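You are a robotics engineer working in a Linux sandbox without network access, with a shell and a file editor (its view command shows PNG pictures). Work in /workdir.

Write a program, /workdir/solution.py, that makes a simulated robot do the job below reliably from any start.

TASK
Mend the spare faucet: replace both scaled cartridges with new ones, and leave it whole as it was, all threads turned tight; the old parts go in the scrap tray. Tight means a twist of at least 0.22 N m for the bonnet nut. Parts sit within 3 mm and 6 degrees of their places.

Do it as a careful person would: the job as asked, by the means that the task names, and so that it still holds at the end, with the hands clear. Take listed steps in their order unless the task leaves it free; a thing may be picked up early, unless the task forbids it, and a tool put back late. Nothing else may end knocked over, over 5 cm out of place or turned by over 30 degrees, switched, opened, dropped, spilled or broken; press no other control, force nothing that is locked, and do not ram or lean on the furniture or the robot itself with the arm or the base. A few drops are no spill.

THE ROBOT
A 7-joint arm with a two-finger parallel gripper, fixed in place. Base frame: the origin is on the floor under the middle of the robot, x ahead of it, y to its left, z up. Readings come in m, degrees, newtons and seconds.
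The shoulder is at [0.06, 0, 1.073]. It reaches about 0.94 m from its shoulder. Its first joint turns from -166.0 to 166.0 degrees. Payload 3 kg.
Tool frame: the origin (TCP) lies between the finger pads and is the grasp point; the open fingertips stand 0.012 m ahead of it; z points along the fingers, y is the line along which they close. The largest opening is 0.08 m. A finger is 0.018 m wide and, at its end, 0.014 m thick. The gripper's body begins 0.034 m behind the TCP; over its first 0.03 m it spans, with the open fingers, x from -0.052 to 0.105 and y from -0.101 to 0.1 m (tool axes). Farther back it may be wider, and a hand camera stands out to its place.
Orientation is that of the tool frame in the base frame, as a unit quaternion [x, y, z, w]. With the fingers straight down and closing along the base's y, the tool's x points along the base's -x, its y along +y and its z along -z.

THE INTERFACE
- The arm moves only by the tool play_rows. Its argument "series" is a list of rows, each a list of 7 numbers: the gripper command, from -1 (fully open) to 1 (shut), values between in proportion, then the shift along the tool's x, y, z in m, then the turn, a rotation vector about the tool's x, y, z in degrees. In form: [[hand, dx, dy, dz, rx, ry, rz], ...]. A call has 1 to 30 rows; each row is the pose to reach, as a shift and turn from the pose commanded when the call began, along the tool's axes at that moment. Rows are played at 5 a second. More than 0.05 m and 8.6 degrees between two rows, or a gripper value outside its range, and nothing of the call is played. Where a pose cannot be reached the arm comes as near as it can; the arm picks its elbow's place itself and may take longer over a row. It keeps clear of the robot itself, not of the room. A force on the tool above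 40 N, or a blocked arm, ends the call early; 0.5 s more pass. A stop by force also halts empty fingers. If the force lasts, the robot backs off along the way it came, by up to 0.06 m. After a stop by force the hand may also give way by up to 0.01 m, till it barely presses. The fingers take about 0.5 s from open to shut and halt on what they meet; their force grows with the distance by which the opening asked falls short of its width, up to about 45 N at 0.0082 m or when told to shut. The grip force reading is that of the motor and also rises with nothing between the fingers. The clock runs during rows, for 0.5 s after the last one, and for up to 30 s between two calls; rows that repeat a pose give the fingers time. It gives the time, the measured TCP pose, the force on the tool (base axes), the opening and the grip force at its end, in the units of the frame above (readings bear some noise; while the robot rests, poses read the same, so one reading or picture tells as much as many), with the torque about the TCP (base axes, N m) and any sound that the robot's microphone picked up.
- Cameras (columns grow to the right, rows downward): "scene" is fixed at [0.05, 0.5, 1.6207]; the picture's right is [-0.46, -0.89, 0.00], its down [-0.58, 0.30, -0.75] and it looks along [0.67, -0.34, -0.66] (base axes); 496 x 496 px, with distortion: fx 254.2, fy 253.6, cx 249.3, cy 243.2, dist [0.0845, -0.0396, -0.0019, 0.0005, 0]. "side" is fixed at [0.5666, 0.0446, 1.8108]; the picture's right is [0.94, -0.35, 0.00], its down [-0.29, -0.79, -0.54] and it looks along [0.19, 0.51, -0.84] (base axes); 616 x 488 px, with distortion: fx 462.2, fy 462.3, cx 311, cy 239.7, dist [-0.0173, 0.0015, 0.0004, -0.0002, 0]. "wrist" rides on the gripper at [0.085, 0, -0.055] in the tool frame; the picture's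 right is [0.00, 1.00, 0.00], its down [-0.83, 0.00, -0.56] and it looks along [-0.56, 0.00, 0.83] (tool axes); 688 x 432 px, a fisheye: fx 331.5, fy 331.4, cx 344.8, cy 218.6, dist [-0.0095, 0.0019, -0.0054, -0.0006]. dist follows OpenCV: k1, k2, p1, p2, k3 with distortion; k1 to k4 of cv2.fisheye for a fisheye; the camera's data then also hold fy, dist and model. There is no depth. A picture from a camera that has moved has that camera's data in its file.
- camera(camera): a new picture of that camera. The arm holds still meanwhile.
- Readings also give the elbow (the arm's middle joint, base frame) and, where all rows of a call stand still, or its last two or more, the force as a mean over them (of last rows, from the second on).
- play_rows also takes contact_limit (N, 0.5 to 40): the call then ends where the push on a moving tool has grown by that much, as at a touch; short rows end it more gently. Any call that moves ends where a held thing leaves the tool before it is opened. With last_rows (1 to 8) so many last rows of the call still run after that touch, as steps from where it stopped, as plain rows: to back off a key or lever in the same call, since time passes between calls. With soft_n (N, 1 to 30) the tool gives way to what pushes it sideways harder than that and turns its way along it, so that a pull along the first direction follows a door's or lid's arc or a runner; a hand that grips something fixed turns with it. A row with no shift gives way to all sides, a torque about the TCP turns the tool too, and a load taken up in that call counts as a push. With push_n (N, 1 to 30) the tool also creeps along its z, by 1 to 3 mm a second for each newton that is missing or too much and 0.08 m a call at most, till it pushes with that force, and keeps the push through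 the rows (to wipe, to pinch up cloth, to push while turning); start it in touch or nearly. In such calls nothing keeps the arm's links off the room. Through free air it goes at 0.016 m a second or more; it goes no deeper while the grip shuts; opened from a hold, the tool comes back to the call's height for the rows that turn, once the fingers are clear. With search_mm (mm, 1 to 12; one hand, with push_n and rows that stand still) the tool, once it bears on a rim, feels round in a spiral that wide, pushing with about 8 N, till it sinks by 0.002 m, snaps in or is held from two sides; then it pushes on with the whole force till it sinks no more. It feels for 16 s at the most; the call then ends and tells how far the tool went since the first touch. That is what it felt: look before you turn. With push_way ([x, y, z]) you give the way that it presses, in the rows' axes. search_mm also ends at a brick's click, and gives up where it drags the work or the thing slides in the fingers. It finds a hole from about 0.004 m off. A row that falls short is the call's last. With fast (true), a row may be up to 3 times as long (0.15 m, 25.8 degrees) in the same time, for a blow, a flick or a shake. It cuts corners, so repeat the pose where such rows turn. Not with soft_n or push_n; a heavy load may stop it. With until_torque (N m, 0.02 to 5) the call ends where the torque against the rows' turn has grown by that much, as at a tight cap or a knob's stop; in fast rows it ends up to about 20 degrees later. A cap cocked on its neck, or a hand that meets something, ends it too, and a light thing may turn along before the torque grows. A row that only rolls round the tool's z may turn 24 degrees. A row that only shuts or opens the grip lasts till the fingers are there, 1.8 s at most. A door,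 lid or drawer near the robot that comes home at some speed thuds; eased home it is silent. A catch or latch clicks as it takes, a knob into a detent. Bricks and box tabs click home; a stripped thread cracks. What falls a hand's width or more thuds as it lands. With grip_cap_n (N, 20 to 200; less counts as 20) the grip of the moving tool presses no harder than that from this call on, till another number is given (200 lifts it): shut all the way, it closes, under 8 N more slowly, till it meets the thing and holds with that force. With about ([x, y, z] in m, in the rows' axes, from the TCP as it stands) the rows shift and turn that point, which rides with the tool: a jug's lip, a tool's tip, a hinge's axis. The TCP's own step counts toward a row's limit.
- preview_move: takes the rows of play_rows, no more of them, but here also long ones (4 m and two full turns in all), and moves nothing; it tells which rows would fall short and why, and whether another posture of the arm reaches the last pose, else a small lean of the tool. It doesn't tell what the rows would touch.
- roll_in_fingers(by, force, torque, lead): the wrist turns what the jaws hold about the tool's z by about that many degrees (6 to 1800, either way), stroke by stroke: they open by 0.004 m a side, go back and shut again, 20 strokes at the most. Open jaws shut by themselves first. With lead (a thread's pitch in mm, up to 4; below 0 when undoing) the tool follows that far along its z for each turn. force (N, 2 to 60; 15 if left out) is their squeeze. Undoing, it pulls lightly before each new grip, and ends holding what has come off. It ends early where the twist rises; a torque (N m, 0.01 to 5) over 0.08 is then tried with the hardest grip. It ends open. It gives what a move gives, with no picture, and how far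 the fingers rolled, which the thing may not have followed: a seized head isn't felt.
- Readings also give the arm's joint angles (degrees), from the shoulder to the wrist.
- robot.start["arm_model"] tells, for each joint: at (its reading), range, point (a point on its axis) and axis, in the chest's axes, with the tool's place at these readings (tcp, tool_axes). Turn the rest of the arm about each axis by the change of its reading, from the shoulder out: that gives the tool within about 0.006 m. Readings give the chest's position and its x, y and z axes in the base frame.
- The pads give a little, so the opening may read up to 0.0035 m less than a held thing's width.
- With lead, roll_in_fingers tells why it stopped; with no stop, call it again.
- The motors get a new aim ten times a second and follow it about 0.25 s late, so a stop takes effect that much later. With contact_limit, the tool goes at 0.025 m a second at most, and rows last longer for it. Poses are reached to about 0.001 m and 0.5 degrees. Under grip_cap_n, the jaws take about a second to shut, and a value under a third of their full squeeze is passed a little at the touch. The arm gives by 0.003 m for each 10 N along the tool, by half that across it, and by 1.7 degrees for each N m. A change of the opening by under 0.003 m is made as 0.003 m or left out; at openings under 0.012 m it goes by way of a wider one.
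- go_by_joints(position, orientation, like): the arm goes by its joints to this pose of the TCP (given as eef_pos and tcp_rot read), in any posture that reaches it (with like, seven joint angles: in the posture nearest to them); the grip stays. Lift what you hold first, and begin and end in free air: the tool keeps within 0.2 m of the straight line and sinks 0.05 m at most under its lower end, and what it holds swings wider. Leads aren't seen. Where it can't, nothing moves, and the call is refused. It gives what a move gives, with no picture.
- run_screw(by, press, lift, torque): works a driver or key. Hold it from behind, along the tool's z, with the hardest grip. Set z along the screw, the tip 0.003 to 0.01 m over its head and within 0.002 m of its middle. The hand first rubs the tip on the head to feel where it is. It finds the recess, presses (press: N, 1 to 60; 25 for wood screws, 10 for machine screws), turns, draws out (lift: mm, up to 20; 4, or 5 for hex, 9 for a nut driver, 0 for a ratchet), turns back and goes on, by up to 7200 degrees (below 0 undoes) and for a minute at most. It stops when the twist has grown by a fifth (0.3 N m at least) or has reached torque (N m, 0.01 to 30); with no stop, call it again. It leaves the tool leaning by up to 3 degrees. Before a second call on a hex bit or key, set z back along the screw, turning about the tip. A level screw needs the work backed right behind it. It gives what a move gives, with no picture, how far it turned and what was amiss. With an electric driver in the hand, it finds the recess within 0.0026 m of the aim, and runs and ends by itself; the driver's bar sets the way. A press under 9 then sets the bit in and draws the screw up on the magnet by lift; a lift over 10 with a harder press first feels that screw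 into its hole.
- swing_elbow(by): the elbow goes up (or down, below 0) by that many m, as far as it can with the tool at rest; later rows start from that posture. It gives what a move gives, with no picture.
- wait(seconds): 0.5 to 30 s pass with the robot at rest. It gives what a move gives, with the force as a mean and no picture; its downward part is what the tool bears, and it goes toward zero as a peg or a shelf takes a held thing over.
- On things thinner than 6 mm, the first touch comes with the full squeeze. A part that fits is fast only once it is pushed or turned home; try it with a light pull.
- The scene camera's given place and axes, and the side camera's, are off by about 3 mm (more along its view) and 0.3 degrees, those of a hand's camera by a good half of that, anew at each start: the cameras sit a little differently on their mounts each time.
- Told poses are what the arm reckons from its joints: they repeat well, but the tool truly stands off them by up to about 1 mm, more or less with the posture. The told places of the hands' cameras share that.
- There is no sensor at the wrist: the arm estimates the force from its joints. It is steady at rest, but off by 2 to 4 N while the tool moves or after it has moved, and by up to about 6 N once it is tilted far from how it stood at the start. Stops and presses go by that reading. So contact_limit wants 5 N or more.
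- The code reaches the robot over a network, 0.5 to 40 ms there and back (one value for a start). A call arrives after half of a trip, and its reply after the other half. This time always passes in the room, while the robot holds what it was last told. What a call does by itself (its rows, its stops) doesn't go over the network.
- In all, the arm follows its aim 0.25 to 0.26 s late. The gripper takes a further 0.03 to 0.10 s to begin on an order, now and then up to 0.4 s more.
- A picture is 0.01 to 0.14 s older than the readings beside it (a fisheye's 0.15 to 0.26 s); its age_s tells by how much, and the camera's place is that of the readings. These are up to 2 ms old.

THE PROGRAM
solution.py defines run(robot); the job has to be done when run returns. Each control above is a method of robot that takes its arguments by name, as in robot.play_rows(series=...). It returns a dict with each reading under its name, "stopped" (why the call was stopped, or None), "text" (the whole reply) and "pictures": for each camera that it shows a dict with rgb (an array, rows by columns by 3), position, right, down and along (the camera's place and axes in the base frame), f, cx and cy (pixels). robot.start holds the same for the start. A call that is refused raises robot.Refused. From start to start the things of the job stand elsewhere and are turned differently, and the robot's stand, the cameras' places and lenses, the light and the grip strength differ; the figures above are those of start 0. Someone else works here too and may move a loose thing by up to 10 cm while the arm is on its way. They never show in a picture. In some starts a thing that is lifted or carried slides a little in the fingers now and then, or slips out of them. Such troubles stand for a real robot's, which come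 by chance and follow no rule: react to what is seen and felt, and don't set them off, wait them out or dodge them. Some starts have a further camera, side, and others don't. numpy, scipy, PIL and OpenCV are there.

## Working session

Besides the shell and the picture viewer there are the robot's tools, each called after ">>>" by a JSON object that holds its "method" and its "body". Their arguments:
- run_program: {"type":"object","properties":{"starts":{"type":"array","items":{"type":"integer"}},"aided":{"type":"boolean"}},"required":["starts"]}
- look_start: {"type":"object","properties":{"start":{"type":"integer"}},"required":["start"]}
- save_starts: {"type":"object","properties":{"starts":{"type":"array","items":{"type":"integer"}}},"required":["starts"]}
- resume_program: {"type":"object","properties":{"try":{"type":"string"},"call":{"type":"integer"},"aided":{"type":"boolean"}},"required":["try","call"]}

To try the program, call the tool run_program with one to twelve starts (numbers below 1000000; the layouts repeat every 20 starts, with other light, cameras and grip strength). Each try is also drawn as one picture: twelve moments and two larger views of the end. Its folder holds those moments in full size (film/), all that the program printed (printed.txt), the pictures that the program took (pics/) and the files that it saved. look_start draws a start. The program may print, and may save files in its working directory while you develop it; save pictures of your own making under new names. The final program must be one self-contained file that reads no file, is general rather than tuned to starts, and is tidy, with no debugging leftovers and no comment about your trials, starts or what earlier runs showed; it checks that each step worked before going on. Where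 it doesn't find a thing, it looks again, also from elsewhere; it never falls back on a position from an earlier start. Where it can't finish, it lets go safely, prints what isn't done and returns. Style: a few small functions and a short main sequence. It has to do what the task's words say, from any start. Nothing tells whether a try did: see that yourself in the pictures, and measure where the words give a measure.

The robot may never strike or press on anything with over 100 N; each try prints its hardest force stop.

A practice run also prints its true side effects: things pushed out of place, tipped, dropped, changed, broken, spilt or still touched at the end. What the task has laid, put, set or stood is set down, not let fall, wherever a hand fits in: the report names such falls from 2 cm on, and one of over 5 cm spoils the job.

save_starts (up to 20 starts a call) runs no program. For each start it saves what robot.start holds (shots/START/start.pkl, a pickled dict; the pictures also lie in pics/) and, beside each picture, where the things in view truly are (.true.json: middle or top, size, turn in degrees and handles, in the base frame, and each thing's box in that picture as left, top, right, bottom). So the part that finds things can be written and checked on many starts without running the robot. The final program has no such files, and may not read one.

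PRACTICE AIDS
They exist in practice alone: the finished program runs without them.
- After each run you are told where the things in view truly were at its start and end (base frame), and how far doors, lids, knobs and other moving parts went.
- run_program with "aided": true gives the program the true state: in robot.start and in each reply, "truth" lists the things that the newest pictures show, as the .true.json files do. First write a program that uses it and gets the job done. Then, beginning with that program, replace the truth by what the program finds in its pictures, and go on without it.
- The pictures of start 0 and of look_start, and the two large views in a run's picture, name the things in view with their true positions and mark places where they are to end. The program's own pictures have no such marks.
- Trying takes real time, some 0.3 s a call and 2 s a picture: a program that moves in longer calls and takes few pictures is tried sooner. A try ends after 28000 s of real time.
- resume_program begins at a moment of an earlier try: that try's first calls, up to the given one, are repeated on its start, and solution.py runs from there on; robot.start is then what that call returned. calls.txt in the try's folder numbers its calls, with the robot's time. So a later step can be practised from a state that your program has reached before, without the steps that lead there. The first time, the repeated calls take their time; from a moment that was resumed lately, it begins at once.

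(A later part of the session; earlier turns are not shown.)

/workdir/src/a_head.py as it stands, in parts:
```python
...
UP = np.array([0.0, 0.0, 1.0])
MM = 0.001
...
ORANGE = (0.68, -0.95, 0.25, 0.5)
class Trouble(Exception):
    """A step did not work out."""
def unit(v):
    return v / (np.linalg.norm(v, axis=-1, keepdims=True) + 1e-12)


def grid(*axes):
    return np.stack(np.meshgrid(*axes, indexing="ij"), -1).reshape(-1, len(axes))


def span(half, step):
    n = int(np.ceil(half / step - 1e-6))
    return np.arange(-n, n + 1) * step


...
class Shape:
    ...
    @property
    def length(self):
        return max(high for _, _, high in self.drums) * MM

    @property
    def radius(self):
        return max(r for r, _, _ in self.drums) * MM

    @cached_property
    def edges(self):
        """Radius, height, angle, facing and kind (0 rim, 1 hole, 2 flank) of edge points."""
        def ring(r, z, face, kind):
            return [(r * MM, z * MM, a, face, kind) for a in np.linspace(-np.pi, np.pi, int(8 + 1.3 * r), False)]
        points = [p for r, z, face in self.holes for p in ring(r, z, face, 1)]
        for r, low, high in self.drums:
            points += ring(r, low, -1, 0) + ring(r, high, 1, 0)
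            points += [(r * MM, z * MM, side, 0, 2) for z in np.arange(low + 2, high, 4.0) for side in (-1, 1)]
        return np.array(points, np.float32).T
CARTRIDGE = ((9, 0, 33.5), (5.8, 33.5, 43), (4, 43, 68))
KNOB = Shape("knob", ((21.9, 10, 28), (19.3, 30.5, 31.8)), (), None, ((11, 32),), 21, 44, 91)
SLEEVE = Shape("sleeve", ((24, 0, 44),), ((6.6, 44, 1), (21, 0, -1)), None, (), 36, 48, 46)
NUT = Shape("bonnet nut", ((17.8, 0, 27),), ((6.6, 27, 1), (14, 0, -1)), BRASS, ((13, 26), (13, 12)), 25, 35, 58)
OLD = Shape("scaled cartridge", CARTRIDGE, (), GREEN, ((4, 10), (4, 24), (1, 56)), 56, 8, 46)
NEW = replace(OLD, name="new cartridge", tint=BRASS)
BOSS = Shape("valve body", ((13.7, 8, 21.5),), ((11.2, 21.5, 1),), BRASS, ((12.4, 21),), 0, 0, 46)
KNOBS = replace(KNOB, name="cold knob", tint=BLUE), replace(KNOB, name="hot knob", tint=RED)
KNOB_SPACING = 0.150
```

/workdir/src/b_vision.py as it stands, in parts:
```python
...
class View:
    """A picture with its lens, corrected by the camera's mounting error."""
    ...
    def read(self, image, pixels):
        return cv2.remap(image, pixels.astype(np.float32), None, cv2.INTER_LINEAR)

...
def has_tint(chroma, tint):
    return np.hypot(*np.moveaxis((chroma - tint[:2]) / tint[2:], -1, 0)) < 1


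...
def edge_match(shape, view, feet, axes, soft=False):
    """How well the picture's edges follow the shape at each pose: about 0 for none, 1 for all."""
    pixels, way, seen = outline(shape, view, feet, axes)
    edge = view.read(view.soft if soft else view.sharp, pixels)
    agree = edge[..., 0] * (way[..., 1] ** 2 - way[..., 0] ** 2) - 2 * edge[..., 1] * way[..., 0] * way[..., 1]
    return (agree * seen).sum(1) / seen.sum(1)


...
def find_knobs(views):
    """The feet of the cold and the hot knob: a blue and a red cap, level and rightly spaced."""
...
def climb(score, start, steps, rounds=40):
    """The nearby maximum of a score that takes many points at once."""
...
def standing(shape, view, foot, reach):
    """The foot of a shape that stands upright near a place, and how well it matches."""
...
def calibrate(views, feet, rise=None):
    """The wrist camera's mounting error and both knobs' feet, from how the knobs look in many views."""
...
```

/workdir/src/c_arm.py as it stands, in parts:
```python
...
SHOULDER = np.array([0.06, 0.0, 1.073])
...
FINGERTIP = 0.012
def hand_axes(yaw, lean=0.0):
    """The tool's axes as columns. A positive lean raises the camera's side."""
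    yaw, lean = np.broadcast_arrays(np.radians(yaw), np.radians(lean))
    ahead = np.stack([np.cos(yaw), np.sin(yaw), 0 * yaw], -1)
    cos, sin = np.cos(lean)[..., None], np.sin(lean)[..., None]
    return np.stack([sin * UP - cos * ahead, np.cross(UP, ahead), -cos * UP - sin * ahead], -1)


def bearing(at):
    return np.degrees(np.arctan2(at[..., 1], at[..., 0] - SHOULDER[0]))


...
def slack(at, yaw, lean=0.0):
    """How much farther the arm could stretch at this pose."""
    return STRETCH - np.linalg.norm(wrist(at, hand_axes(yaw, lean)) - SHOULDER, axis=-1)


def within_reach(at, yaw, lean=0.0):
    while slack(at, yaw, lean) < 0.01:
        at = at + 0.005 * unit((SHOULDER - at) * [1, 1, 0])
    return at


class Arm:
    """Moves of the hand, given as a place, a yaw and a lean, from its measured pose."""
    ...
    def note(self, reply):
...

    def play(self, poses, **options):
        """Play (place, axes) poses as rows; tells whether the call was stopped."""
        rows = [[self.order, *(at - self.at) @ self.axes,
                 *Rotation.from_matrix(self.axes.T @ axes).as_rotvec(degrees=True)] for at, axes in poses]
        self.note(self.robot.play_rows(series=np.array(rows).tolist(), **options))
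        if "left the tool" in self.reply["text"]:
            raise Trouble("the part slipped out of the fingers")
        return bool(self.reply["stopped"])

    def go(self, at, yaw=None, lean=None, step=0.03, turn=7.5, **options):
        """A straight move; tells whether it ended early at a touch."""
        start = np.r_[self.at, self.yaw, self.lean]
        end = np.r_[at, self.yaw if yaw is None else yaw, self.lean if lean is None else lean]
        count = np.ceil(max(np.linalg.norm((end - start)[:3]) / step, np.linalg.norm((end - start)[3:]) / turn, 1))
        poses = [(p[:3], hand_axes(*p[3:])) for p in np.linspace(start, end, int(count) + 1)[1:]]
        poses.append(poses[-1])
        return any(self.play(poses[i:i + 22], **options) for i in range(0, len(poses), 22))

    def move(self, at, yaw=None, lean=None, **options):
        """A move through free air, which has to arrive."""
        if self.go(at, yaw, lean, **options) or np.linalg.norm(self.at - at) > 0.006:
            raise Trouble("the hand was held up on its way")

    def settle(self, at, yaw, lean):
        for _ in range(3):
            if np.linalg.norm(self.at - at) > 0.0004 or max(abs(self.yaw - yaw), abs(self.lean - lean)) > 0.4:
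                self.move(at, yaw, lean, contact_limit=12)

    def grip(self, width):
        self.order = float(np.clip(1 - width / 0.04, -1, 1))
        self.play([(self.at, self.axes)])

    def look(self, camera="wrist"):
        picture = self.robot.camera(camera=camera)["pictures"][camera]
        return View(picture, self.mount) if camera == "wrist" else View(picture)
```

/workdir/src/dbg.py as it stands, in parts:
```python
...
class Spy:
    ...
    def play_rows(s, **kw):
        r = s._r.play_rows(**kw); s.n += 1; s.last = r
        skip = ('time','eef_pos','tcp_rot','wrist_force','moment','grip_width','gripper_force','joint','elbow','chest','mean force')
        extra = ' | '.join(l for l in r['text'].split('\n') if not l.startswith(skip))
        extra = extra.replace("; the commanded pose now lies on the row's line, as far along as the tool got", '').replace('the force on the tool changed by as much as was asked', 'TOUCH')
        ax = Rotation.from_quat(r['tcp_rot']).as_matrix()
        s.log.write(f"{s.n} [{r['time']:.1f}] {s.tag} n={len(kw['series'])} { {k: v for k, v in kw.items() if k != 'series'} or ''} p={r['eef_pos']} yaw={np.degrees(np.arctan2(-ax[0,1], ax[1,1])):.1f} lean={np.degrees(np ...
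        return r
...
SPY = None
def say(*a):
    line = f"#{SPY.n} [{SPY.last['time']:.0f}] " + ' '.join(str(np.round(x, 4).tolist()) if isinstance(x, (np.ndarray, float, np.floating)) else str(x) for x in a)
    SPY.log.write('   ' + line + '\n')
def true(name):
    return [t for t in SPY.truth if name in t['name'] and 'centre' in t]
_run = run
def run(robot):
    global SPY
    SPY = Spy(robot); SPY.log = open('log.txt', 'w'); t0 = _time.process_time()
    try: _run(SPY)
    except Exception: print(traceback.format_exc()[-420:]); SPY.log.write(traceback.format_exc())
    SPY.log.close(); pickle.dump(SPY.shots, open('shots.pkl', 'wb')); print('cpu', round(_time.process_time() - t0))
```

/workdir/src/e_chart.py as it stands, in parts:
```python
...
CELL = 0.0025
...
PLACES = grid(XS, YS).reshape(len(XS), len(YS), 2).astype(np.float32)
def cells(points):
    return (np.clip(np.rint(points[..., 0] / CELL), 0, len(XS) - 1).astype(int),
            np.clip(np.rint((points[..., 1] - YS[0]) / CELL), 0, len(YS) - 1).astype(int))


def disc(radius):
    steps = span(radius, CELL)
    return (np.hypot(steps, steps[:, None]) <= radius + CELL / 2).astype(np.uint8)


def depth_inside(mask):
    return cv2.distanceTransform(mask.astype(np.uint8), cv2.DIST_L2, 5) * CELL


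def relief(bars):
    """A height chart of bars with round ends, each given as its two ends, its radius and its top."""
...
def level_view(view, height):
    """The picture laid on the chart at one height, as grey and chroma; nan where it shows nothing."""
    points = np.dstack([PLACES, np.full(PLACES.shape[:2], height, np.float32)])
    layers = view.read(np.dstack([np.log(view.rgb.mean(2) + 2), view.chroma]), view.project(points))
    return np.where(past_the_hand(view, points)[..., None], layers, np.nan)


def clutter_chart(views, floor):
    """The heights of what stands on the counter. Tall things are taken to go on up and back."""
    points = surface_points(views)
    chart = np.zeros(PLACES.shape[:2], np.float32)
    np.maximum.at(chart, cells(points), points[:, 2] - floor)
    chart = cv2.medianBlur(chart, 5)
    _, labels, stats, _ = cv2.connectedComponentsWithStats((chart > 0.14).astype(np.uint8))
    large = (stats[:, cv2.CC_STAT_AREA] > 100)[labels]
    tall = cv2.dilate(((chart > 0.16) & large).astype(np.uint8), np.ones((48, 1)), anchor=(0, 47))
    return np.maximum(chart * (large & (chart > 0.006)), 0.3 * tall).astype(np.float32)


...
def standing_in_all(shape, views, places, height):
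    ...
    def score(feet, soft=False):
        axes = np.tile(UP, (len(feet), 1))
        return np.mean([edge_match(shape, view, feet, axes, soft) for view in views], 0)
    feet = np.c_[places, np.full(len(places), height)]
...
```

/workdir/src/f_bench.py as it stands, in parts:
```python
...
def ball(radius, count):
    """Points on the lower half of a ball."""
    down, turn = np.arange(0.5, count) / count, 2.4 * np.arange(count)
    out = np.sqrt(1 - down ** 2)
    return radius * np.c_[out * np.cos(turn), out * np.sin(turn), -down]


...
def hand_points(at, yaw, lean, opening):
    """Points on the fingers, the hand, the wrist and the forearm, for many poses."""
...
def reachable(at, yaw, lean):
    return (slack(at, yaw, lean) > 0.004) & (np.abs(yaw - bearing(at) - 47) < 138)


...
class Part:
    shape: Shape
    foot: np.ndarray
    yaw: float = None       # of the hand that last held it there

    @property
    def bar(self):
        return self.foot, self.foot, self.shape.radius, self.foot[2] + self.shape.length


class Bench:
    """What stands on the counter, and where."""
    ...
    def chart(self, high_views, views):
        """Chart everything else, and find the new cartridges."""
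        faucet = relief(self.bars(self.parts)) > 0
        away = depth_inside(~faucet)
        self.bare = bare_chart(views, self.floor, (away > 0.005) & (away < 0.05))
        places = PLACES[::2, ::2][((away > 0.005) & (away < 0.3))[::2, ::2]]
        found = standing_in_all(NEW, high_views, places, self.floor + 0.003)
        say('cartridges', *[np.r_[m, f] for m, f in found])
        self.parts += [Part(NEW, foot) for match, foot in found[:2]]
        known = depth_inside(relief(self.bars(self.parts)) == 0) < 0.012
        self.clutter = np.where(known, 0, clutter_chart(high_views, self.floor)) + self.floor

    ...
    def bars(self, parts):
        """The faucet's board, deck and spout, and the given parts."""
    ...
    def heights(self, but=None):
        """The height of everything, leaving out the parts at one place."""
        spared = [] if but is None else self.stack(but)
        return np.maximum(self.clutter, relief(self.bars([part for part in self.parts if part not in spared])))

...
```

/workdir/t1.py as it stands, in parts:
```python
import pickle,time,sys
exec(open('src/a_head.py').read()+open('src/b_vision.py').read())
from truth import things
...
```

```bash
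cd /workdir && cut -c1-200 runs/005_start18/printed.txt | tail -14; sed -n '/^def run/,$p' runs/005_start18/solution.py | head -20; for r in 014 015 016; do sed -n '/^def run/,$p' runs/${r}_start18/solution.py | head -24; done
```

```text
    trim sleeve [0.589, 0.076, 0.884] [0.048, 0.048, 0.044] -180.0 90 [0.853, 0.915]
    hot knob [0.506, 0.417, 0.968] [0.044, 0.044, 0.034] -91.0 0 [0.951, 0.985]
    bonnet nut [0.503, 0.267, 0.931] [0.036, 0.036, 0.027] -91.0 0 [0.918, 0.945]
    cold knob [0.598, 0.24, 0.877] [0.044, 0.044, 0.034] -91.0 0 [0.86, 0.894]
    scaled cartridge [0.503, 0.267, 0.94] [0.018, 0.018, 0.068] -91.0 0 [0.906, 0.974]
    spare faucet [0.475, 0.342, 0.919] [0.25, 0.169, 0.118] -91.0 0 [0.86, 0.978]
    brass cartridge [0.44, 0.527, 0.894] [0.018, 0.018, 0.068] 126.0 0 [0.86, 0.928]
    trim sleeve [0.506, 0.417, 0.928] [0.048, 0.048, 0.044] -91.0 0 [0.906, 0.95]
    brass cartridge [0.623, 0.443, 0.894] [0.018, 0.018, 0.068] -165.0 0 [0.86, 0.928]
    trim sleeve [0.589, 0.076, 0.884] [0.048, 0.048, 0.044] -180.0 90 [0.853, 0.915]
    hot knob [0.506, 0.417, 0.968] [0.044, 0.044, 0.034] -91.0 0 [0.951, 0.985]
    bonnet nut [0.503, 0.267, 0.931] [0.036, 0.036, 0.027] -91.0 0 [0.918, 0.945]
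    cold knob [0.598, 0.24, 0.877] [0.044, 0.044, 0.034] -91.0 0 [0.86, 0.894]
    scaled cartridge [0.503, 0.267, 0.94] [0.018, 0.018, 0.068] -91.0 0 [0.906, 0.974]
def run(robot):
    a = Arm(robot)
    a.go([0.60, 0.24, 1.05], down(0)); a.log('a')
    a.go([0.60, 0.24, 0.895], down(0)); a.log('a')
    a.go([0.60, 0.24, 0.875], contact_limit=6); a.log('touch')
    a.grip(0.06); a.log('open'); a.snap(show=True)
    a.go([0.60, 0.24, 1.02]); a.snap()
    a.go([0.503, 0.267, 1.02], down(0)); a.snap()
    a.go([0.503, 0.267, 1.02], down(90)); a.snap()
    a.go([0.503, 0.267, 0.943], hand=-0.7, contact_limit=8); a.log('at sleeve'); a.snap()
    a.grip(0); a.log('grip')
    for i in range(6):
        a.dz(0.002); a.log('up')
    a.dz(0.07, contact_limit=15); a.log('up'); a.snap(show=True)
    a.go([0.60, 0.33, 1.03]); a.log('a')
    a.go([0.60, 0.33, 0.91]); a.log('a')
    a.go([0.60, 0.33, 0.885], contact_limit=6); a.log('touch')
    a.grip(0.065); a.log('open'); a.snap(show=True)
    a.go([0.60, 0.33, 1.02]); a.snap()
    a.go([0.503, 0.267, 1.02]); a.snap(show=True)
def run(robot):
    a = Arm(robot); a.grip(0.046)
    a.settle(np.array([0.5028, 0.2665, 0.945]), down(150)); a.log('s')
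    for k in range(16):
        a.grip(0)
        R0 = a.cR
        a.rows([[1,0,0,0.00011*i,0,0,20*i] for i in (1,2,3)], until_torque=0.25); a.log('turn %d' % k)
        if a.r['stopped']: break
        a.grip(0.046)
        a.rows([[a.hand,0,0,-0.00011*i,0,0,-20*i] for i in (1,2,3)])
    a.t('nut', 'faucet')
    for k in range(14):
        a.rows([[1,0,0,0,0,0,1.0]]); a.log('tight')
        if k % 3 == 2: a.t('nut', 'faucet')
def run(robot):
    a = Arm(robot)
    for k in range(8):
        a.rows([[1,0,0,0,0,0,3.0]]); a.log('tight')
    a.t('nut', 'faucet')
    a.grip(0.046); a.log('open'); a.t('nut'); a.grip(0); a.log('shut')
    for k in range(14):
        a.rows([[1,0,0,0,0,0,-1.5]]); a.log('loose')
        if k % 4 == 3: a.t('nut')
def run(robot):
    a = Arm(robot)
    a.grip(0.064); a.dz(0.07); a.go([0.58, 0.14, 1.02], down(0)); a.snap()
    a.settle(np.array([0.593, 0.12, 0.95]), down(0)); a.t('sleeve')
    a.go([0.593, 0.12, 0.896], contact_limit=6); a.log('at'); a.grip(0); a.log('grip'); a.snap()
    a.dz(0.13); a.t('sleeve')
    a.go([0.503, 0.2665, 1.03], down(0)); a.settle(np.array([0.5045, 0.2665, 1.018]), down(0)); a.t('sleeve')
    a.go([0.5045, 0.2665, 0.95], contact_limit=6); a.log('on'); a.t('sleeve')
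    a.go([0.5045, 0.2665, 0.94], contact_limit=6); a.log('on'); a.t('sleeve')
    a.grip(0.064); a.dz(0.08); a.t('sleeve')
    a.go([0.598, 0.24, 1.02], down(60)); a.settle(np.array([0.598, 0.24, 0.95]), down(60)); a.snap()
    a.go([0.598, 0.24, 0.882], contact_limit=6); a.log('at'); 
```

```bash
cd /workdir && python3 - <<'E'
s=open('src/a_head.py').read()
s=s.replace("((11, 32),), 21, 44, 91)","((11, 32),), 19, 44, 91)").replace("((13, 26), (13, 12)), 25, 35, 58)","((13, 26), (13, 12)), 26, 35, 58)")
s=s.replace("KNOB_SPACING = 0.150\n","KNOB_SPACING = 0.150\nKNOB_HEIGHT = 0.034\nPITCH = 0.002 / 360     # of the nut's thread, for each degree\n")
s=s.replace("""    @cached_property
    def edges""","""    @property
    def opening(self):
        return (self.width + 13) * MM

    @cached_property
    def edges""")
open('src/a_head.py','w').write(s)
s=open('src/e_chart.py').read()
s=s.replace("((chart > 0.16) & large)","((chart > 0.14) & large)")
s=s.replace("""        return np.mean([edge_match(shape, view, feet, axes, soft) for view in views], 0)""","""        return np.sort([edge_match(shape, view, feet, axes, soft) for view in views], 0)[len(views) // 2:].mean(0)""")
s+='''

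def tray_chart(views, floor):
    """The cells of the largest orange patch."""
    seen = sum(has_tint(level_view(view, floor + 0.012)[..., 1:], ORANGE).astype(int) for view in views)
    mask = cv2.morphologyEx((seen >= len(views) / 2).astype(np.uint8), cv2.MORPH_OPEN, disc(0.008))
    _, labels, stats, _ = cv2.connectedComponentsWithStats(mask)
    areas = stats[1:, cv2.CC_STAT_AREA] * CELL ** 2
    return labels == 1 + areas.argmax() if len(areas) and areas.max() > 0.004 else None
'''
open('src/e_chart.py','w').write(s)
s=open('src/b_vision.py').read()
s+='''

def hanging(shape, view, at, axes, lean):
    """Where a part hangs in the hand: its foot in the tool's axes, the lean that sets it upright, the match."""
    def poses(guesses):
        tilt = np.radians(lean + guesses[:, 3])
        ways = np.c_[np.sin(tilt), 0 * tilt, -np.cos(tilt)]
        return guesses[:, :3] * [1, 1, 0] - ways * (shape.grip * MM + guesses[:, 2:3]), ways

    def score(guesses):
        feet, ways = poses(guesses)
        return edge_match(shape, view, at + feet @ axes.T, ways @ axes.T) - 0.004 * np.abs(guesses[:, 3])
    guesses = grid(span(0.003, 0.001), [0.0], np.arange(-0.008, 0.026, 0.001), span(24, 3))
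    best, match = climb(score, guesses[score(guesses).argmax()], [0.0005, 0.0005, 0.0005, 1])
    say('hang', shape.name, best * [1000, 1000, 1000, 1], match, terr(shape, at + axes @ poses(best[None])[0][0]))
    return poses(best[None])[0][0], lean + best[3], match
'''
open('src/b_vision.py','w').write(s)
s=open('src/c_arm.py').read()
s=s.replace('''    def play(self, poses, **options):
        """Play (place, axes) poses as rows; tells whether the call was stopped."""
        rows = [[self.order, *(at - self.at) @ self.axes,
                 *Rotation.from_matrix(self.axes.T @ axes).as_rotvec(degrees=True)] for at, axes in poses]
        self.note(self.robot.play_rows(series=np.array(rows).tolist(), **options))
        if "left the tool" in self.reply["text"]:
            raise Trouble("the part slipped out of the fingers")
        return bool(self.reply["stopped"])
''','''    def play(self, rows, **options):
        """Play shifts and turns with the grip as it is; tells whether the call was stopped."""
        self.note(self.robot.play_rows(series=[[self.order, *map(float, row)] for row in rows], **options))
        if "left the tool" in self.reply["text"]:
            raise Trouble("the part slipped out of the fingers")
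        return bool(self.reply["stopped"])

    def row(self, pose):
        turn = Rotation.from_matrix(self.axes.T @ hand_axes(*pose[3:]))
        return np.r_[(pose[:3] - self.at) @ self.axes, turn.as_rotvec(degrees=True)]
''')
s=s.replace('''        poses = [(p[:3], hand_axes(*p[3:])) for p in np.linspace(start, end, int(count) + 1)[1:]]
        poses.append(poses[-1])
        return any(self.play(poses[i:i + 22], **options) for i in range(0, len(poses), 22))
''','''        poses = [*np.linspace(start, end, int(count) + 1)[1:], end]
        return any(self.play(map(self.row, poses[i:i + 22]), **options) for i in range(0, len(poses), 22))
''')
s=s.replace('''        self.play([(self.at, self.axes)])
''','''        self.play([np.zeros(6)])

    def roll(self, angle, sink=0.0, step=22, **options):
        """Turn about the fingers' axis, clockwise from above, going down meanwhile."""
        shares = [*np.linspace(0, 1, int(np.ceil(abs(angle) / step)) + 1)[1:], 1]
        return self.play([[0, 0, share * sink, 0, 0, share * angle] for share in shares], **options)
''')
s=s.replace('''    def row(self, pose):''','''    @property
    def pose(self):
        return np.r_[self.at, self.yaw, self.lean]

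    def row(self, pose):''').replace("start = np.r_[self.at, self.yaw, self.lean]","start = self.pose")
open('src/c_arm.py','w').write(s)
s=open('src/f_bench.py').read()
s=s.replace("""        places = PLACES[::2, ::2][((away > 0.005) & (away < 0.3))[::2, ::2]]
""","""        self.tray = tray_chart(high_views, self.floor)
        near = (away > 0.005) & (away < 0.3) & (np.linalg.norm(PLACES - SHOULDER[:2], axis=2) < 0.96)
        places = PLACES[::2, ::2][near[::2, ::2]]
""")
s=s.replace("return np.maximum(self.clutter, relief(","return np.maximum(self.clutter, relief(")
s+='''
    def grip_for(self, part):
        """The yaw and lean with which the hand gets at a part best."""
        shape = part.shape
        at = part.foot + shape.grip * MM * UP
        usual = bearing(at) if part.yaw is None else part.yaw
        turns = grid(usual + span(280, 5), [0, *range(-20, 0, 5), *range(5, 55, 5)])
        turns = turns[reachable(at + 0.075 * UP, *turns.T)]
        room = self.room(np.c_[np.tile(at, (len(turns), 1)), turns], shape.opening, but=part.foot)
        if not room.any():
            raise Trouble(f"the hand has no room at the {shape.name}")
        merit = np.minimum(room, 3.3) - np.abs(turns[:, 1]) / 10 - (turns[:, 1] != 0) - np.abs(turns[:, 0] - usual) / 150
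        say('grip', shape.name, turns[np.where(room, merit, -99).argmax()], room[np.where(room, merit, -99).argmax()])
        return turns[np.where(room, merit, -99).argmax()]

    def stroke_for(self, nut):
        """The lowest yaw and the angle of the widest stroke in which the hand keeps clear."""
        at = nut.foot + NUT.grip * MM * UP
        yaws = bearing(at) + np.arange(-90, 186, 3)
        room = self.room(np.c_[np.tile(at, (len(yaws), 1)), yaws, 0 * yaws], NUT.opening, but=nut.foot)
        for angle in range(84, 20, -3):
            least = np.lib.stride_tricks.sliding_window_view(room, angle // 3 + 1).min(1)
            if least.max() >= (2 if angle > 40 else 1):
                return yaws[least.argmax()], angle
        raise Trouble("the hand has no room to turn the nut")

    def free(self):
        """The bare counter."""
        things = cv2.erode(self.clutter, disc(0.005)) > self.floor + 0.012
        return self.bare & ~things & (relief(self.bars(self.parts)) == 0)

    def spot_for(self, shape, free, height, near, yaw, lean):
        """A free place for a part, near another, and the yaw with which the hand can set it there."""
        spare = (depth_inside(free) - shape.radius)[::3, ::3]
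        places = PLACES[::3, ::3][spare > 0.003]
        merit = 110 * np.minimum(spare[spare > 0.003], 0.02) - 14 * np.linalg.norm(places - near[:2], axis=1)
        picks, yaws = grid(np.argsort(-merit)[:400], yaw + span(270, 15)).T
        picks = picks.astype(int)
        poses = np.c_[places[picks], np.tile([height + shape.grip * MM, 0, lean], (len(picks), 1))] + np.outer(yaws, [0, 0, 0, 1, 0])
        room = self.room(poses, shape.opening) * reachable(poses[:, :3] + 0.08 * UP, yaws, 0)
        if not room.any():
            raise Trouble(f"there is no free place for the {shape.name}")
        best = np.where(room, merit[picks] + np.array([0, 0, 1.2, 1.8, 2])[room] - np.abs(yaws - yaw) / 150, -99).argmax()
        say('spot', shape.name, poses[best], 'room', room[best], 'spare', spare[spare > 0.003][picks[best]])
        return np.r_[poses[best, :2], height], yaws[best]
'''
open('src/f_bench.py','w').write(s)
s=open('src/dbg.py').read()
s=s.replace("_run = run\n","""def terr(shape, foot):
    key = {'new cartridge': 'brass', 'valve body': 'XX'}.get(shape.name, shape.name)
    ts = true(key)
    if not ts: return ''
    h = {'cold knob': .034, 'hot knob': .034}.get(shape.name, shape.length)
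    t = min(ts, key=lambda t: np.linalg.norm(np.array(t['centre']) - foot))
    return f"ERR {np.round((foot + h / 2 * UP - t['centre']) * 1000, 1).tolist()} tilt {t.get('tilt')}"
_run = run
""")
s=s.replace("str(np.round(x, 4).tolist())","str(np.round(np.array(x, float), 4).tolist())")
s=s.replace("SPY.log.write('   ' + line + '\\n')","SPY.log.write('   ' + line + '\\n'); SPY.log.flush()")
s=s.replace("SPY.log.close(); pickle.dump(SPY.shots","SPY.log.close(); pickle.dump(globals().get('KEEP'), open('keep.pkl', 'wb')); pickle.dump(SPY.shots")
open('src/dbg.py','w').write(s)
E
cat > src/g_survey.py <<'E'


# --------------------------------------------------------------- the survey

# Along the faucet, behind it and above its knobs (m), and the yaw from square to it.
HIGH_VANTAGES = [(a, -0.13 + 0.06 * (i % 2), 0.24, 0) for i, a in enumerate(np.linspace(-0.22, 0.13, 8))]
LOW_VANTAGES = [(0.02, -0.02, 0.1, 0), (-0.1, -0.02, 0.1, 90), (-0.03, -0.02, 0.1, 180), (-0.03, -0.03, 0.1, 135)]


def first_sight(arm):
    """Roughly where the knobs are; looks from other places until they show."""
    views = [View(picture) for picture in arm.robot.start["pictures"].values()]
    for turn in (35, 10, 60, -20, -50, None):
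        feet, match = find_knobs(views)
        if match > 0.4:
            return feet
        if turn is not None:
            arm.move(SHOULDER + 0.45 * -hand_axes(turn)[:, 0] + 0.17 * UP, turn, 0)
            views = [arm.look(), arm.look("scene")]
    raise Trouble("the faucet is nowhere to be seen")


def look_around(arm, feet, vantages):
    along = unit(feet[1] - feet[0])
    back = np.cross(along, UP)
    views = []
    for a, b, height, turn in vantages:
        yaw = np.degrees(np.arctan2(back[1], back[0])) + turn
        arm.move(within_reach(feet.mean(0) + a * along + b * back + (KNOB_HEIGHT + height) * UP, yaw), yaw, 0)
        views.append(arm.look())
    return views


def feel_top(arm, place, force):
    """Press the shut fingers on a place from where they hover; gives the height at which they bear."""
    start = arm.at
    arm.grip(0)
    arm.settle(np.r_[place[:2], start[2]], arm.yaw, 0)
    touched = arm.go(place - 0.008 * UP, contact_limit=6)
    if touched and force > 6:
        arm.go(arm.at - 0.02 * UP, step=0.001, contact_limit=force - 6)
    height = arm.at[2] - FINGERTIP
    arm.move(np.r_[place[:2], start[2]])
    if not touched:
        raise Trouble("the fingers felt nothing where a part should be")
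    return height


def survey(arm):
    """Calibrate the wrist camera on the knobs and chart the counter."""
    feet = first_sight(arm)
    high = look_around(arm, feet, HIGH_VANTAGES)
    feet, _ = find_knobs(high[3:6])
    views = high + look_around(arm, feet, LOW_VANTAGES)
    _, feet = calibrate(views, feet)
    top = feet[0] + KNOB_HEIGHT * UP
    arm.move(top + 0.05 * UP)
    arm.mount, feet = calibrate(views, feet, feel_top(arm, top, 6) - KNOB_HEIGHT)
    say('mount', arm.mount * 1000, feet, terr(KNOBS[0], feet[0]), terr(KNOBS[1], feet[1]))
    bench = Bench(feet)
    bench.chart(high, views)
    globals()['KEEP'] = dict(mount=arm.mount, feet=feet, clutter=bench.clutter.astype(np.float16), bare=bench.bare, tray=bench.tray, new=[p.foot for p in bench.parts[10:]])  # DBG
    return bench
E
cat > src/h_fitter.py <<'E'


# ----------------------------------------------------------------- handling

HOVER = 0.028


class Fitter:
    """Takes parts, carries them and puts them down or on."""

    def __init__(self, arm, bench):
        self.arm, self.bench = arm, bench
        self.held = None        # the part in the hand, its foot in the tool's axes and the lean that rights it
        self.hang, self.lean = np.zeros(3), 0.0

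    def height_over(self, path, heights):
        """The lowest height of the hand at which it and its load clear everything along a path."""
        steps = np.vstack([np.linspace(a, b, 25) for a, b in zip(path, path[1:])]) * [1, 1, 0, 1, 1]
        points = hand_points(steps[:, :3], steps[:, 3], steps[:, 4], self.arm.width)
        if self.held:
            load = self.hang + ball(self.held.shape.radius, 40) * [1, 1, 0]
            points = np.hstack([points, steps[:, None, :3] + load @ np.swapaxes(hand_axes(*steps[:, 3:].T), 1, 2)])
        return (heights[cells(points)] - points[..., 2]).max() + 0.015

    def travel(self, at, yaw, lean):
        """Up, across and down, turning the hand where that needs the least height."""
        start, end = self.arm.pose, np.r_[at, yaw, lean]
        heights = cv2.dilate(self.bench.heights(), disc(0.008))
        middle = (start + end) / 2
        inward = np.r_[0.1 * unit((SHOULDER - middle[:3]) * [1, 1, 0]), 0, 0]
        turn_first, turn_last = np.r_[start[:3], end[3:]], np.r_[end[:3], start[3:]]
        routes = [[], [turn_first], [turn_last]]
        routes += [[np.r_[(p + inward)[:3], start[3:]], np.r_[(p + inward)[:3], end[3:]]] for p in (start, end)]
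        best = None
        for vias in routes:
            height = max(self.height_over([start, *vias, end], heights), min(start[2], end[2]))
            path = [np.r_[p[:2], height, p[3:]] for p in (start, *vias, end)]
            short = -min(0, *[slack(p[:3], *p[3:]) - 0.004 for p in path])
            cost = height + 0.02 * len(vias) + 5 * short
            if best is None or cost < best[0]:
                best = cost, path
        path = [np.r_[within_reach(p[:3], *p[3:]), p[3:]] for p in best[1]]
        path = path[best[1][0][2] < start[2] + 0.004:len(path) - (best[1][0][2] < end[2] + 0.004)]
        for pose in (*path, end):
            self.arm.move(pose[:3], *pose[3:])

    def locate(self, part, view):
        """Correct the place of a part and those stacked with it; gives by how much."""
        foot, match = standing(part.shape, view, part.foot, 0.015)
        say('see', part.shape.name, foot, 'moved', (foot - part.foot) * 1000, 'match', match, terr(part.shape, foot))
        if match < 0.2:
            raise Trouble(f"the {part.shape.name} is not where it was")
        shift = foot - part.foot
        for other in self.bench.stack(part.foot):
            other.foot = other.foot + shift
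        return np.linalg.norm(shift)

    def grasp(self, part, turn=None):
        """Look at a part from close by, and shut the fingers on it."""
        arm, shape = self.arm, part.shape
        SPY.tag = 'grasp ' + shape.name  # DBG
        arm.grip(shape.opening)
        for _ in range(3):
            yaw, lean = turn or self.bench.grip_for(part)
            top = max(other.bar[3] for other in self.bench.stack(part.foot))
            self.travel(np.r_[part.foot[:2], top + HOVER], yaw, lean)
            if self.locate(part, arm.look()) < 0.005:
                break
        at = part.foot + shape.grip * MM * UP
        arm.settle(np.r_[at[:2], arm.at[2] - 0.008], yaw, lean)
        arm.go(at, yaw, lean, contact_limit=8)
        if arm.at[2] > at[2] + 0.003:
            raise Trouble(f"the fingers did not get down to the {shape.name}")
        arm.grip(0)
        if abs(arm.width - shape.width * MM) > 0.004:
            raise Trouble(f"the fingers missed the {shape.name}")
        self.held, self.hang, self.lean, part.yaw = part, (part.foot - arm.at) @ arm.axes, lean, yaw
        self.bench.parts.remove(part)

    def check_hold(self):
        """See how the part hangs in the fingers; gives the picture."""
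        view = self.arm.look()
        self.hang, self.lean, match = hanging(self.held.shape, view, self.arm.at, self.arm.axes, self.lean)
        return view

    def lift(self):
        """Draw the held part straight up, clear of what it sat on."""
        arm, part = self.arm, self.held
        SPY.tag = 'lift ' + part.shape.name  # DBG
        top = max([part.foot[2] + 0.016, *[other.bar[3] for other in self.bench.stack(part.foot)]])
        end = arm.at + (top + 0.012 - part.foot[2]) * UP
        if arm.go(arm.at + 0.016 * UP, contact_limit=35):
            raise Trouble(f"the {part.shape.name} is stuck")
        arm.move(end)
        self.check_hold()

    def over(self, foot, yaw):
        """The hand's pose that has the held part upright with its foot at a place."""
        return foot - hand_axes(yaw, self.lean) @ self.hang, yaw, self.lean

    def lower(self, foot, yaw, force):
        """Go down until the held part bears; gives how far its foot is above the place."""
        arm = self.arm
        at, _, lean = self.over(foot, yaw)
        arm.settle(np.r_[at[:2], arm.at[2] - 0.012], yaw, lean)
        for _ in range(3):
            before = arm.at[2]
            arm.go(at - 0.008 * UP, yaw, lean, contact_limit=force)
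            if arm.at[2] < at[2] + 0.003 or arm.at[2] > before - 0.001 or arm.reply["wrist_force"][2] > force / 2:
                break
        say('gap', (arm.at - at) * 1000)
        return arm.at[2] - at[2]

    def release(self, foot):
        arm, part = self.arm, self.held
        arm.grip(part.shape.opening)
        part.foot, part.yaw, self.held = foot, arm.yaw, None
        self.bench.parts.append(part)
        arm.move(np.r_[arm.at[:2], max(other.bar[3] for other in self.bench.stack(foot)) + HOVER])

    def set_down(self, free, height, near):
        shape = self.held.shape
        SPY.tag = 'set ' + shape.name  # DBG
        foot, yaw = self.bench.spot_for(shape, free, height, near, self.arm.yaw, self.lean)
        self.travel(*self.over(foot + (HOVER + 0.005) * UP, yaw))
        self.check_hold()
        if abs(self.lower(foot, yaw, 5)) > 0.006:
            raise Trouble(f"the {shape.name} did not get down to the counter")
        self.release(foot)

    def park(self, near):
        self.set_down(self.bench.free(), self.bench.floor, near)

    def scrap(self):
        bench = self.bench
        SPY.tag = 'tray'  # DBG
        middle = np.r_[PLACES[bench.tray].mean(0), bench.floor]
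        self.travel(*self.over(middle + 0.09 * UP, self.arm.yaw))
        bench.tray = tray_chart([self.arm.look()], bench.floor)
        middle = np.r_[PLACES[bench.tray].mean(0), bench.floor]
        say('tray', middle, bench.tray.sum() * CELL ** 2, [t['centre'] for t in true('scrap')])
        inside = (depth_inside(bench.tray) > 0.006) & (relief([part.bar for part in bench.parts]) == 0)
        self.set_down(inside, bench.floor + 0.004, middle)

    def offer(self, valve, yaw, force, play):
        """Bring the held part over a valve and lower it on, until it is within some play of its seat."""
        shape = self.held.shape
        SPY.tag = 'offer ' + shape.name  # DBG
        for nudge in (0, 0, 0.0015, -0.0015, 0.003, -0.003):
            stack = self.bench.stack(valve.foot)
            hover = np.r_[valve.foot[:2], max(part.bar[3] for part in stack) + HOVER]
            at, _, lean = self.over(hover, yaw)
            self.travel(within_reach(at, yaw, lean), yaw, lean)
            self.locate(stack[-1], self.check_hold())
            seat = np.r_[valve.foot[:2], self.bench.floor + shape.seat * MM]
            if self.lower(seat + nudge * hand_axes(yaw)[:, 0], yaw, force) < play:
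                return seat
        raise Trouble(f"the {shape.name} does not go on")

    def regrip(self, angle):
        """Let go of the nut, turn the hand, and take the nut again."""
        self.arm.grip(NUT.opening - 0.004)
        self.arm.roll(angle)
        self.arm.grip(0)

    def unscrew(self, nut):
        """Undo the nut stroke by stroke, until it follows a light pull."""
        arm = self.arm
        yaw, angle = self.bench.stroke_for(nut)
        say('stroke', yaw, angle)
        self.grasp(nut, (yaw, 0))
        SPY.tag = 'unscrew'  # DBG
        for turned in range(angle, 1800, angle):
            arm.roll(-angle, -angle * PITCH, step=7 if turned == angle else 22)
            if turned > 900:
                height = arm.at[2]
                arm.roll(0.1, -0.004)
                if arm.at[2] > height + 0.003:
                    return
                arm.roll(-0.1, 0.004)
            self.regrip(angle)
        raise Trouble("the nut does not come off")

    def screw_on(self, valve):
        """Set the held nut on its thread, run it down and tighten it."""
        arm = self.arm
        yaw, angle = self.bench.stroke_for(Part(NUT, valve.foot + (NUT.seat - BOSS.seat) * MM * UP))
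        seat = self.offer(valve, yaw + angle, 6, 0.0085)
        SPY.tag = 'screw'  # DBG
        turned = 0
        while turned < 1800:
            start = arm.yaw
            tight = arm.roll(angle, angle * PITCH, step=22 if turned + angle < 950 else 5, until_torque=0.25)
            turned += start - arm.yaw
            if tight:
                break
            self.regrip(-angle)
        say('turned', turned, arm.reply['moment'])
        for _ in range(8):
            if abs(arm.reply["moment"][2]) > 0.45:
                break
            arm.roll(2)
        self.release(seat)
E
cat > src/i_main.py <<'E'


def mend(fitter, valve):
    bench, arm = fitter.bench, fitter.arm
    _, old, nut, sleeve, knob = bench.stack(valve.foot)
    yaws = {}
    for part in (knob, sleeve):
        fitter.grasp(part); yaws[part] = part.yaw
        fitter.lift(); fitter.park(valve.foot)
    fitter.unscrew(nut); fitter.lift(); fitter.park(valve.foot)
    fitter.grasp(old); yaws[old] = old.yaw
    fitter.lift(); fitter.scrap()
    spares = [p for p in bench.parts if p.shape is NEW and len(bench.stack(p.foot)) == 1]
    new = max(spares, key=lambda p: p.foot[1])
    fitter.grasp(new); fitter.lift()
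    if abs(fitter.lean) > 4:
        fitter.park(valve.foot); fitter.grasp(new); fitter.lift()
    seat = fitter.offer(valve, yaws[old], 8, 0.016)
    SPY.tag = 'push'
    arm.go(fitter.over(seat - 0.012 * UP, arm.yaw)[0], step=0.001, contact_limit=24)
    fitter.release(seat)
    say('stem top', feel_top(arm, seat + NEW.length * UP, 32) - seat[2] - NEW.length)
    fitter.grasp(nut); fitter.lift(); fitter.screw_on(valve)
    for part in (sleeve, knob):
        fitter.grasp(part); fitter.lift()
        fitter.release(fitter.offer(valve, yaws[part], 8 if part is sleeve else 15, 0.003))
    say('knob top', feel_top(arm, knob.foot + KNOB_HEIGHT * UP, 15) - knob.foot[2] - KNOB_HEIGHT)


def run(robot):
    arm = Arm(robot)
    bench = survey(arm)
    fitter = Fitter(arm, bench)
    try:
        for valve in bench.valves[::-1]:
            mend(fitter, valve)
        arm.move(within_reach(arm.at + 0.1 * UP, arm.yaw))
        print('done')
    except Trouble as trouble:
        print('TROUBLE', SPY.tag, trouble); say('TROUBLE', trouble)
        SPY.tag = 'after'
        arm.look(); arm.grip(0.08)
        arm.go(within_reach(np.r_[arm.at[:2], 1.1], arm.yaw), lean=0)
        feet = np.array([v.foot + 0.045 * UP for v in bench.valves])
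        look_around(arm, feet, HIGH_VANTAGES[::-1])
E
cat > mk.sh <<'E'
#!/bin/bash
cd /workdir; cat src/[a-i]_*.py src/dbg.py > solution.py; python3 -m py_compile solution.py && wc -l solution.py
E
./mk.sh; python3 -m pyflakes solution.py 2>&1 | head
```

```text
1011 solution.py
python3.13: No module named pyflakes
```

>>> {"method": "run_program", "body": {"starts": [18], "aided": true}}

```text
start 18: the program ran to its end; ended at 75 s after 32 calls; force stops 0; side effects: none; picture: runs/023_start18/film.png
truly, at the start (base frame, m): spare faucet middle [0.475, 0.342, 0.919], turned -91.0 degrees; brass cartridge middle [0.44, 0.527, 0.894], turned 126.0 degrees; trim sleeve middle [0.506, 0.417, 0.928], turned -91.0 degrees; brass cartridge middle [0.623, 0.443, 0.894], turned -165.0 degrees; trim sleeve middle [0.503, 0.267, 0.928], turned -91.0 degrees; hot knob middle [0.506, 0.417, 0.968], turned -91.0 degrees; cold knob middle [0.503, 0.267, 0.968], turned -91.0 degrees; scrap tray top [0.47, 0.13, 0.864], turned -80.0 degrees
truly, at the end (base frame, m): spare faucet middle [0.475, 0.342, 0.919], turned -91.0 degrees; brass cartridge middle [0.44, 0.527, 0.894], turned 126.0 degrees; trim sleeve middle [0.506, 0.417, 0.928], turned -91.0 degrees; brass cartridge middle [0.623, 0.443, 0.894], turned -165.0 degrees; trim sleeve middle [0.503, 0.267, 0.928], turned -91.0 degrees; hot knob middle [0.506, 0.417, 0.968], turned -91.0 degrees; cold knob middle [0.503, 0.267, 0.968], turned -91.0 degrees; scrap tray top [0.47, 0.13, 0.864], turned -80.0 degrees; scrap tray middle [0.47, 0.13, 0.872], turned -80.0 degrees; glass blending bowl middle [0.712, 0.272, 0.885], turned -90.0 degrees; salt crock middle [0.718, 0.135, 0.898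], turned -90.0 degrees; vitamin tablet middle [0.676, 0.474, 0.867], turned -90.0 degrees; tablet press middle [0.75, 0.38, 0.886], turned -90.0 degrees; cartridge holder middle [0.555, 0.545, 0.871], turned -90.0 degrees; calcium tablet middle [0.704, 0.474, 0.867], turned -90.0 degrees; top right bench drawer middle [0.566, 0.346, 0.714], slid to 0.0 (shut 0.0, open 0.359)
truly, parts that move: saturday morning lid turns from 0 (shut) to 110 (open) degrees: -0 at the start, -0 to -0 on the way, -0 at the end; friday morning lid turns from 0 (shut) to 110 (open) degrees: -0 at the start, -0 to -0 on the way, -0 at the end; top right bench drawer slides from 0 (shut) to 359 (open) mm: 0 at the start, 0 to 0 on the way, 0 at the end
l(np.r_[part.foot[:2], top + HOVER], yaw, lean)
    ~~~~~~~~~~~^^^^^^^^^^^^^^^^^^^^^^^^^^^^^^^^^^^^^^^^^^^^^^
  File "solution.py", line 765, in travel
    path = path[best[1][0][2] < start[2] + 0.004:len(path) - (best[1][0][2] < end[2] + 0.004)]
           ~~~~^^^^^^^^^^^^^^^^^^^^^^^^^^^^^^^^^^^^^^^^^^^^^^^^^^^^^^^^^^^^^^^^^^^^^^^^^^^^^^^
TypeError: slice indices must be integers or None or have an __index__ method

cpu 50
```

```bash
cd /workdir && python3 - <<'E'
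s=open('src/h_fitter.py').read()
old=s[s.index("        path = [np.r_[within_reach(p[:3], *p[3:]), p[3:]] for p in best[1]]"):s.index("    def locate(")]
new='''        path = best[1]
        path[0][2], path[-1][2] = max(path[0][2], start[2]), max(path[-1][2], end[2])
        for *at, yaw, lean in (*path, end):
            at = within_reach(np.array(at), yaw, lean)
            if not self.arm.is_at(at, yaw, lean, 0.003):
                self.arm.move(at, yaw, lean)

'''
s=s.replace(old,new).replace("            self.travel(within_reach(at, yaw, lean), yaw, lean)\n","            self.travel(at, yaw, lean)\n").replace("""            at, _, lean = self.over(hover, yaw)
            self.travel(at, yaw, lean)
""","""            self.travel(*self.over(hover, yaw))
""")
open('src/h_fitter.py','w').write(s)
s=open('src/c_arm.py').read()
s=s.replace('''    def settle(self, at, yaw, lean):
        for _ in range(3):
            if np.linalg.norm(self.at - at) > 0.0004 or max(abs(self.yaw - yaw), abs(self.lean - lean)) > 0.4:
''','''    def is_at(self, at, yaw, lean, tolerance):
        return np.linalg.norm(self.at - at) < tolerance > MM * max(abs(self.yaw - yaw), abs(self.lean - lean))

    def settle(self, at, yaw, lean):
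        for _ in range(3):
            if not self.is_at(at, yaw, lean, 0.0005):
''').replace("while slack(at, yaw, lean) < 0.01:\n        at = at + 0.005 *","while slack(at, yaw, lean) < 0.004:\n        at = at + 0.002 *")
open('src/c_arm.py','w').write(s)
E
./mk.sh; grep "   #" runs/023_start18/log.txt | cut -c1-250
```

```text
1015 solution.py
   #31 [43] mount [0.2339, -0.6385, -3.1117, -1.7783, -1.3343, -0.6841] [[0.503, 0.2664, 0.9508], [0.5065, 0.4162, 0.9508]] ERR [-0.0, -0.6, -0.2] tilt 0 ERR [0.5, -0.8, -0.2] tilt 0
   #31 [43] cartridges [0.4559, 0.441, 0.529, 0.8579] [0.415, 0.6235, 0.442, 0.8635] [0.1043, 0.2718, 0.091, 0.8504] [0.0845, 0.2713, 0.0347, 0.8583] [0.0618, 0.3142, 0.067, 0.8628]
   #32 [74] grip hot knob [42.9871, 0.0] 4
```

>>> {"method": "run_program", "body": {"starts": [18], "aided": true}}

```text
start 18: the program ran to its end; ended at 109 s after 68 calls; force stops 0; side effects: none; picture: runs/024_start18/film.png
truly, at the start (base frame, m): spare faucet middle [0.475, 0.342, 0.919], turned -91.0 degrees; brass cartridge middle [0.44, 0.527, 0.894], turned 126.0 degrees; trim sleeve middle [0.506, 0.417, 0.928], turned -91.0 degrees; brass cartridge middle [0.623, 0.443, 0.894], turned -165.0 degrees; trim sleeve middle [0.503, 0.267, 0.928], turned -91.0 degrees; hot knob middle [0.506, 0.417, 0.968], turned -91.0 degrees; cold knob middle [0.503, 0.267, 0.968], turned -91.0 degrees; scrap tray top [0.47, 0.13, 0.864], turned -80.0 degrees
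truly, at the end (base frame, m): spare faucet middle [0.475, 0.342, 0.919], turned -91.0 degrees; brass cartridge middle [0.44, 0.527, 0.894], turned 126.0 degrees; trim sleeve middle [0.499, 0.422, 0.955], turned -98.0 degrees; brass cartridge middle [0.623, 0.443, 0.894], turned -165.0 degrees; trim sleeve middle [0.503, 0.267, 0.928], turned -91.0 degrees; bonnet nut middle [0.507, 0.416, 0.931], turned -93.0 degrees; hot knob middle [0.412, 0.475, 0.877], turned -121.0 degrees; cold knob middle [0.503, 0.267, 0.968], turned -91.0 degrees; scrap tray top [0.47, 0.13, 0.864], turned -80.0 degrees; scrap tray middle [0.47, 0.13, 0.872], turned -80.0 degrees
truly, parts that move: saturday morning lid turns from 0 (shut) to 110 (open) degrees: -0 at the start, -0 to -0 on the way, -0 at the end; friday morning lid turns from 0 (shut) to 110 (open) degrees: -0 at the start, -0 to -0 on the way, -0 at the end; top right bench drawer slides from 0 (shut) to 359 (open) mm: 0 at the start, 0 to 0 on the way, 0 at the end
TROUBLE grasp sleeve the sleeve is not where it was
cpu 47
```

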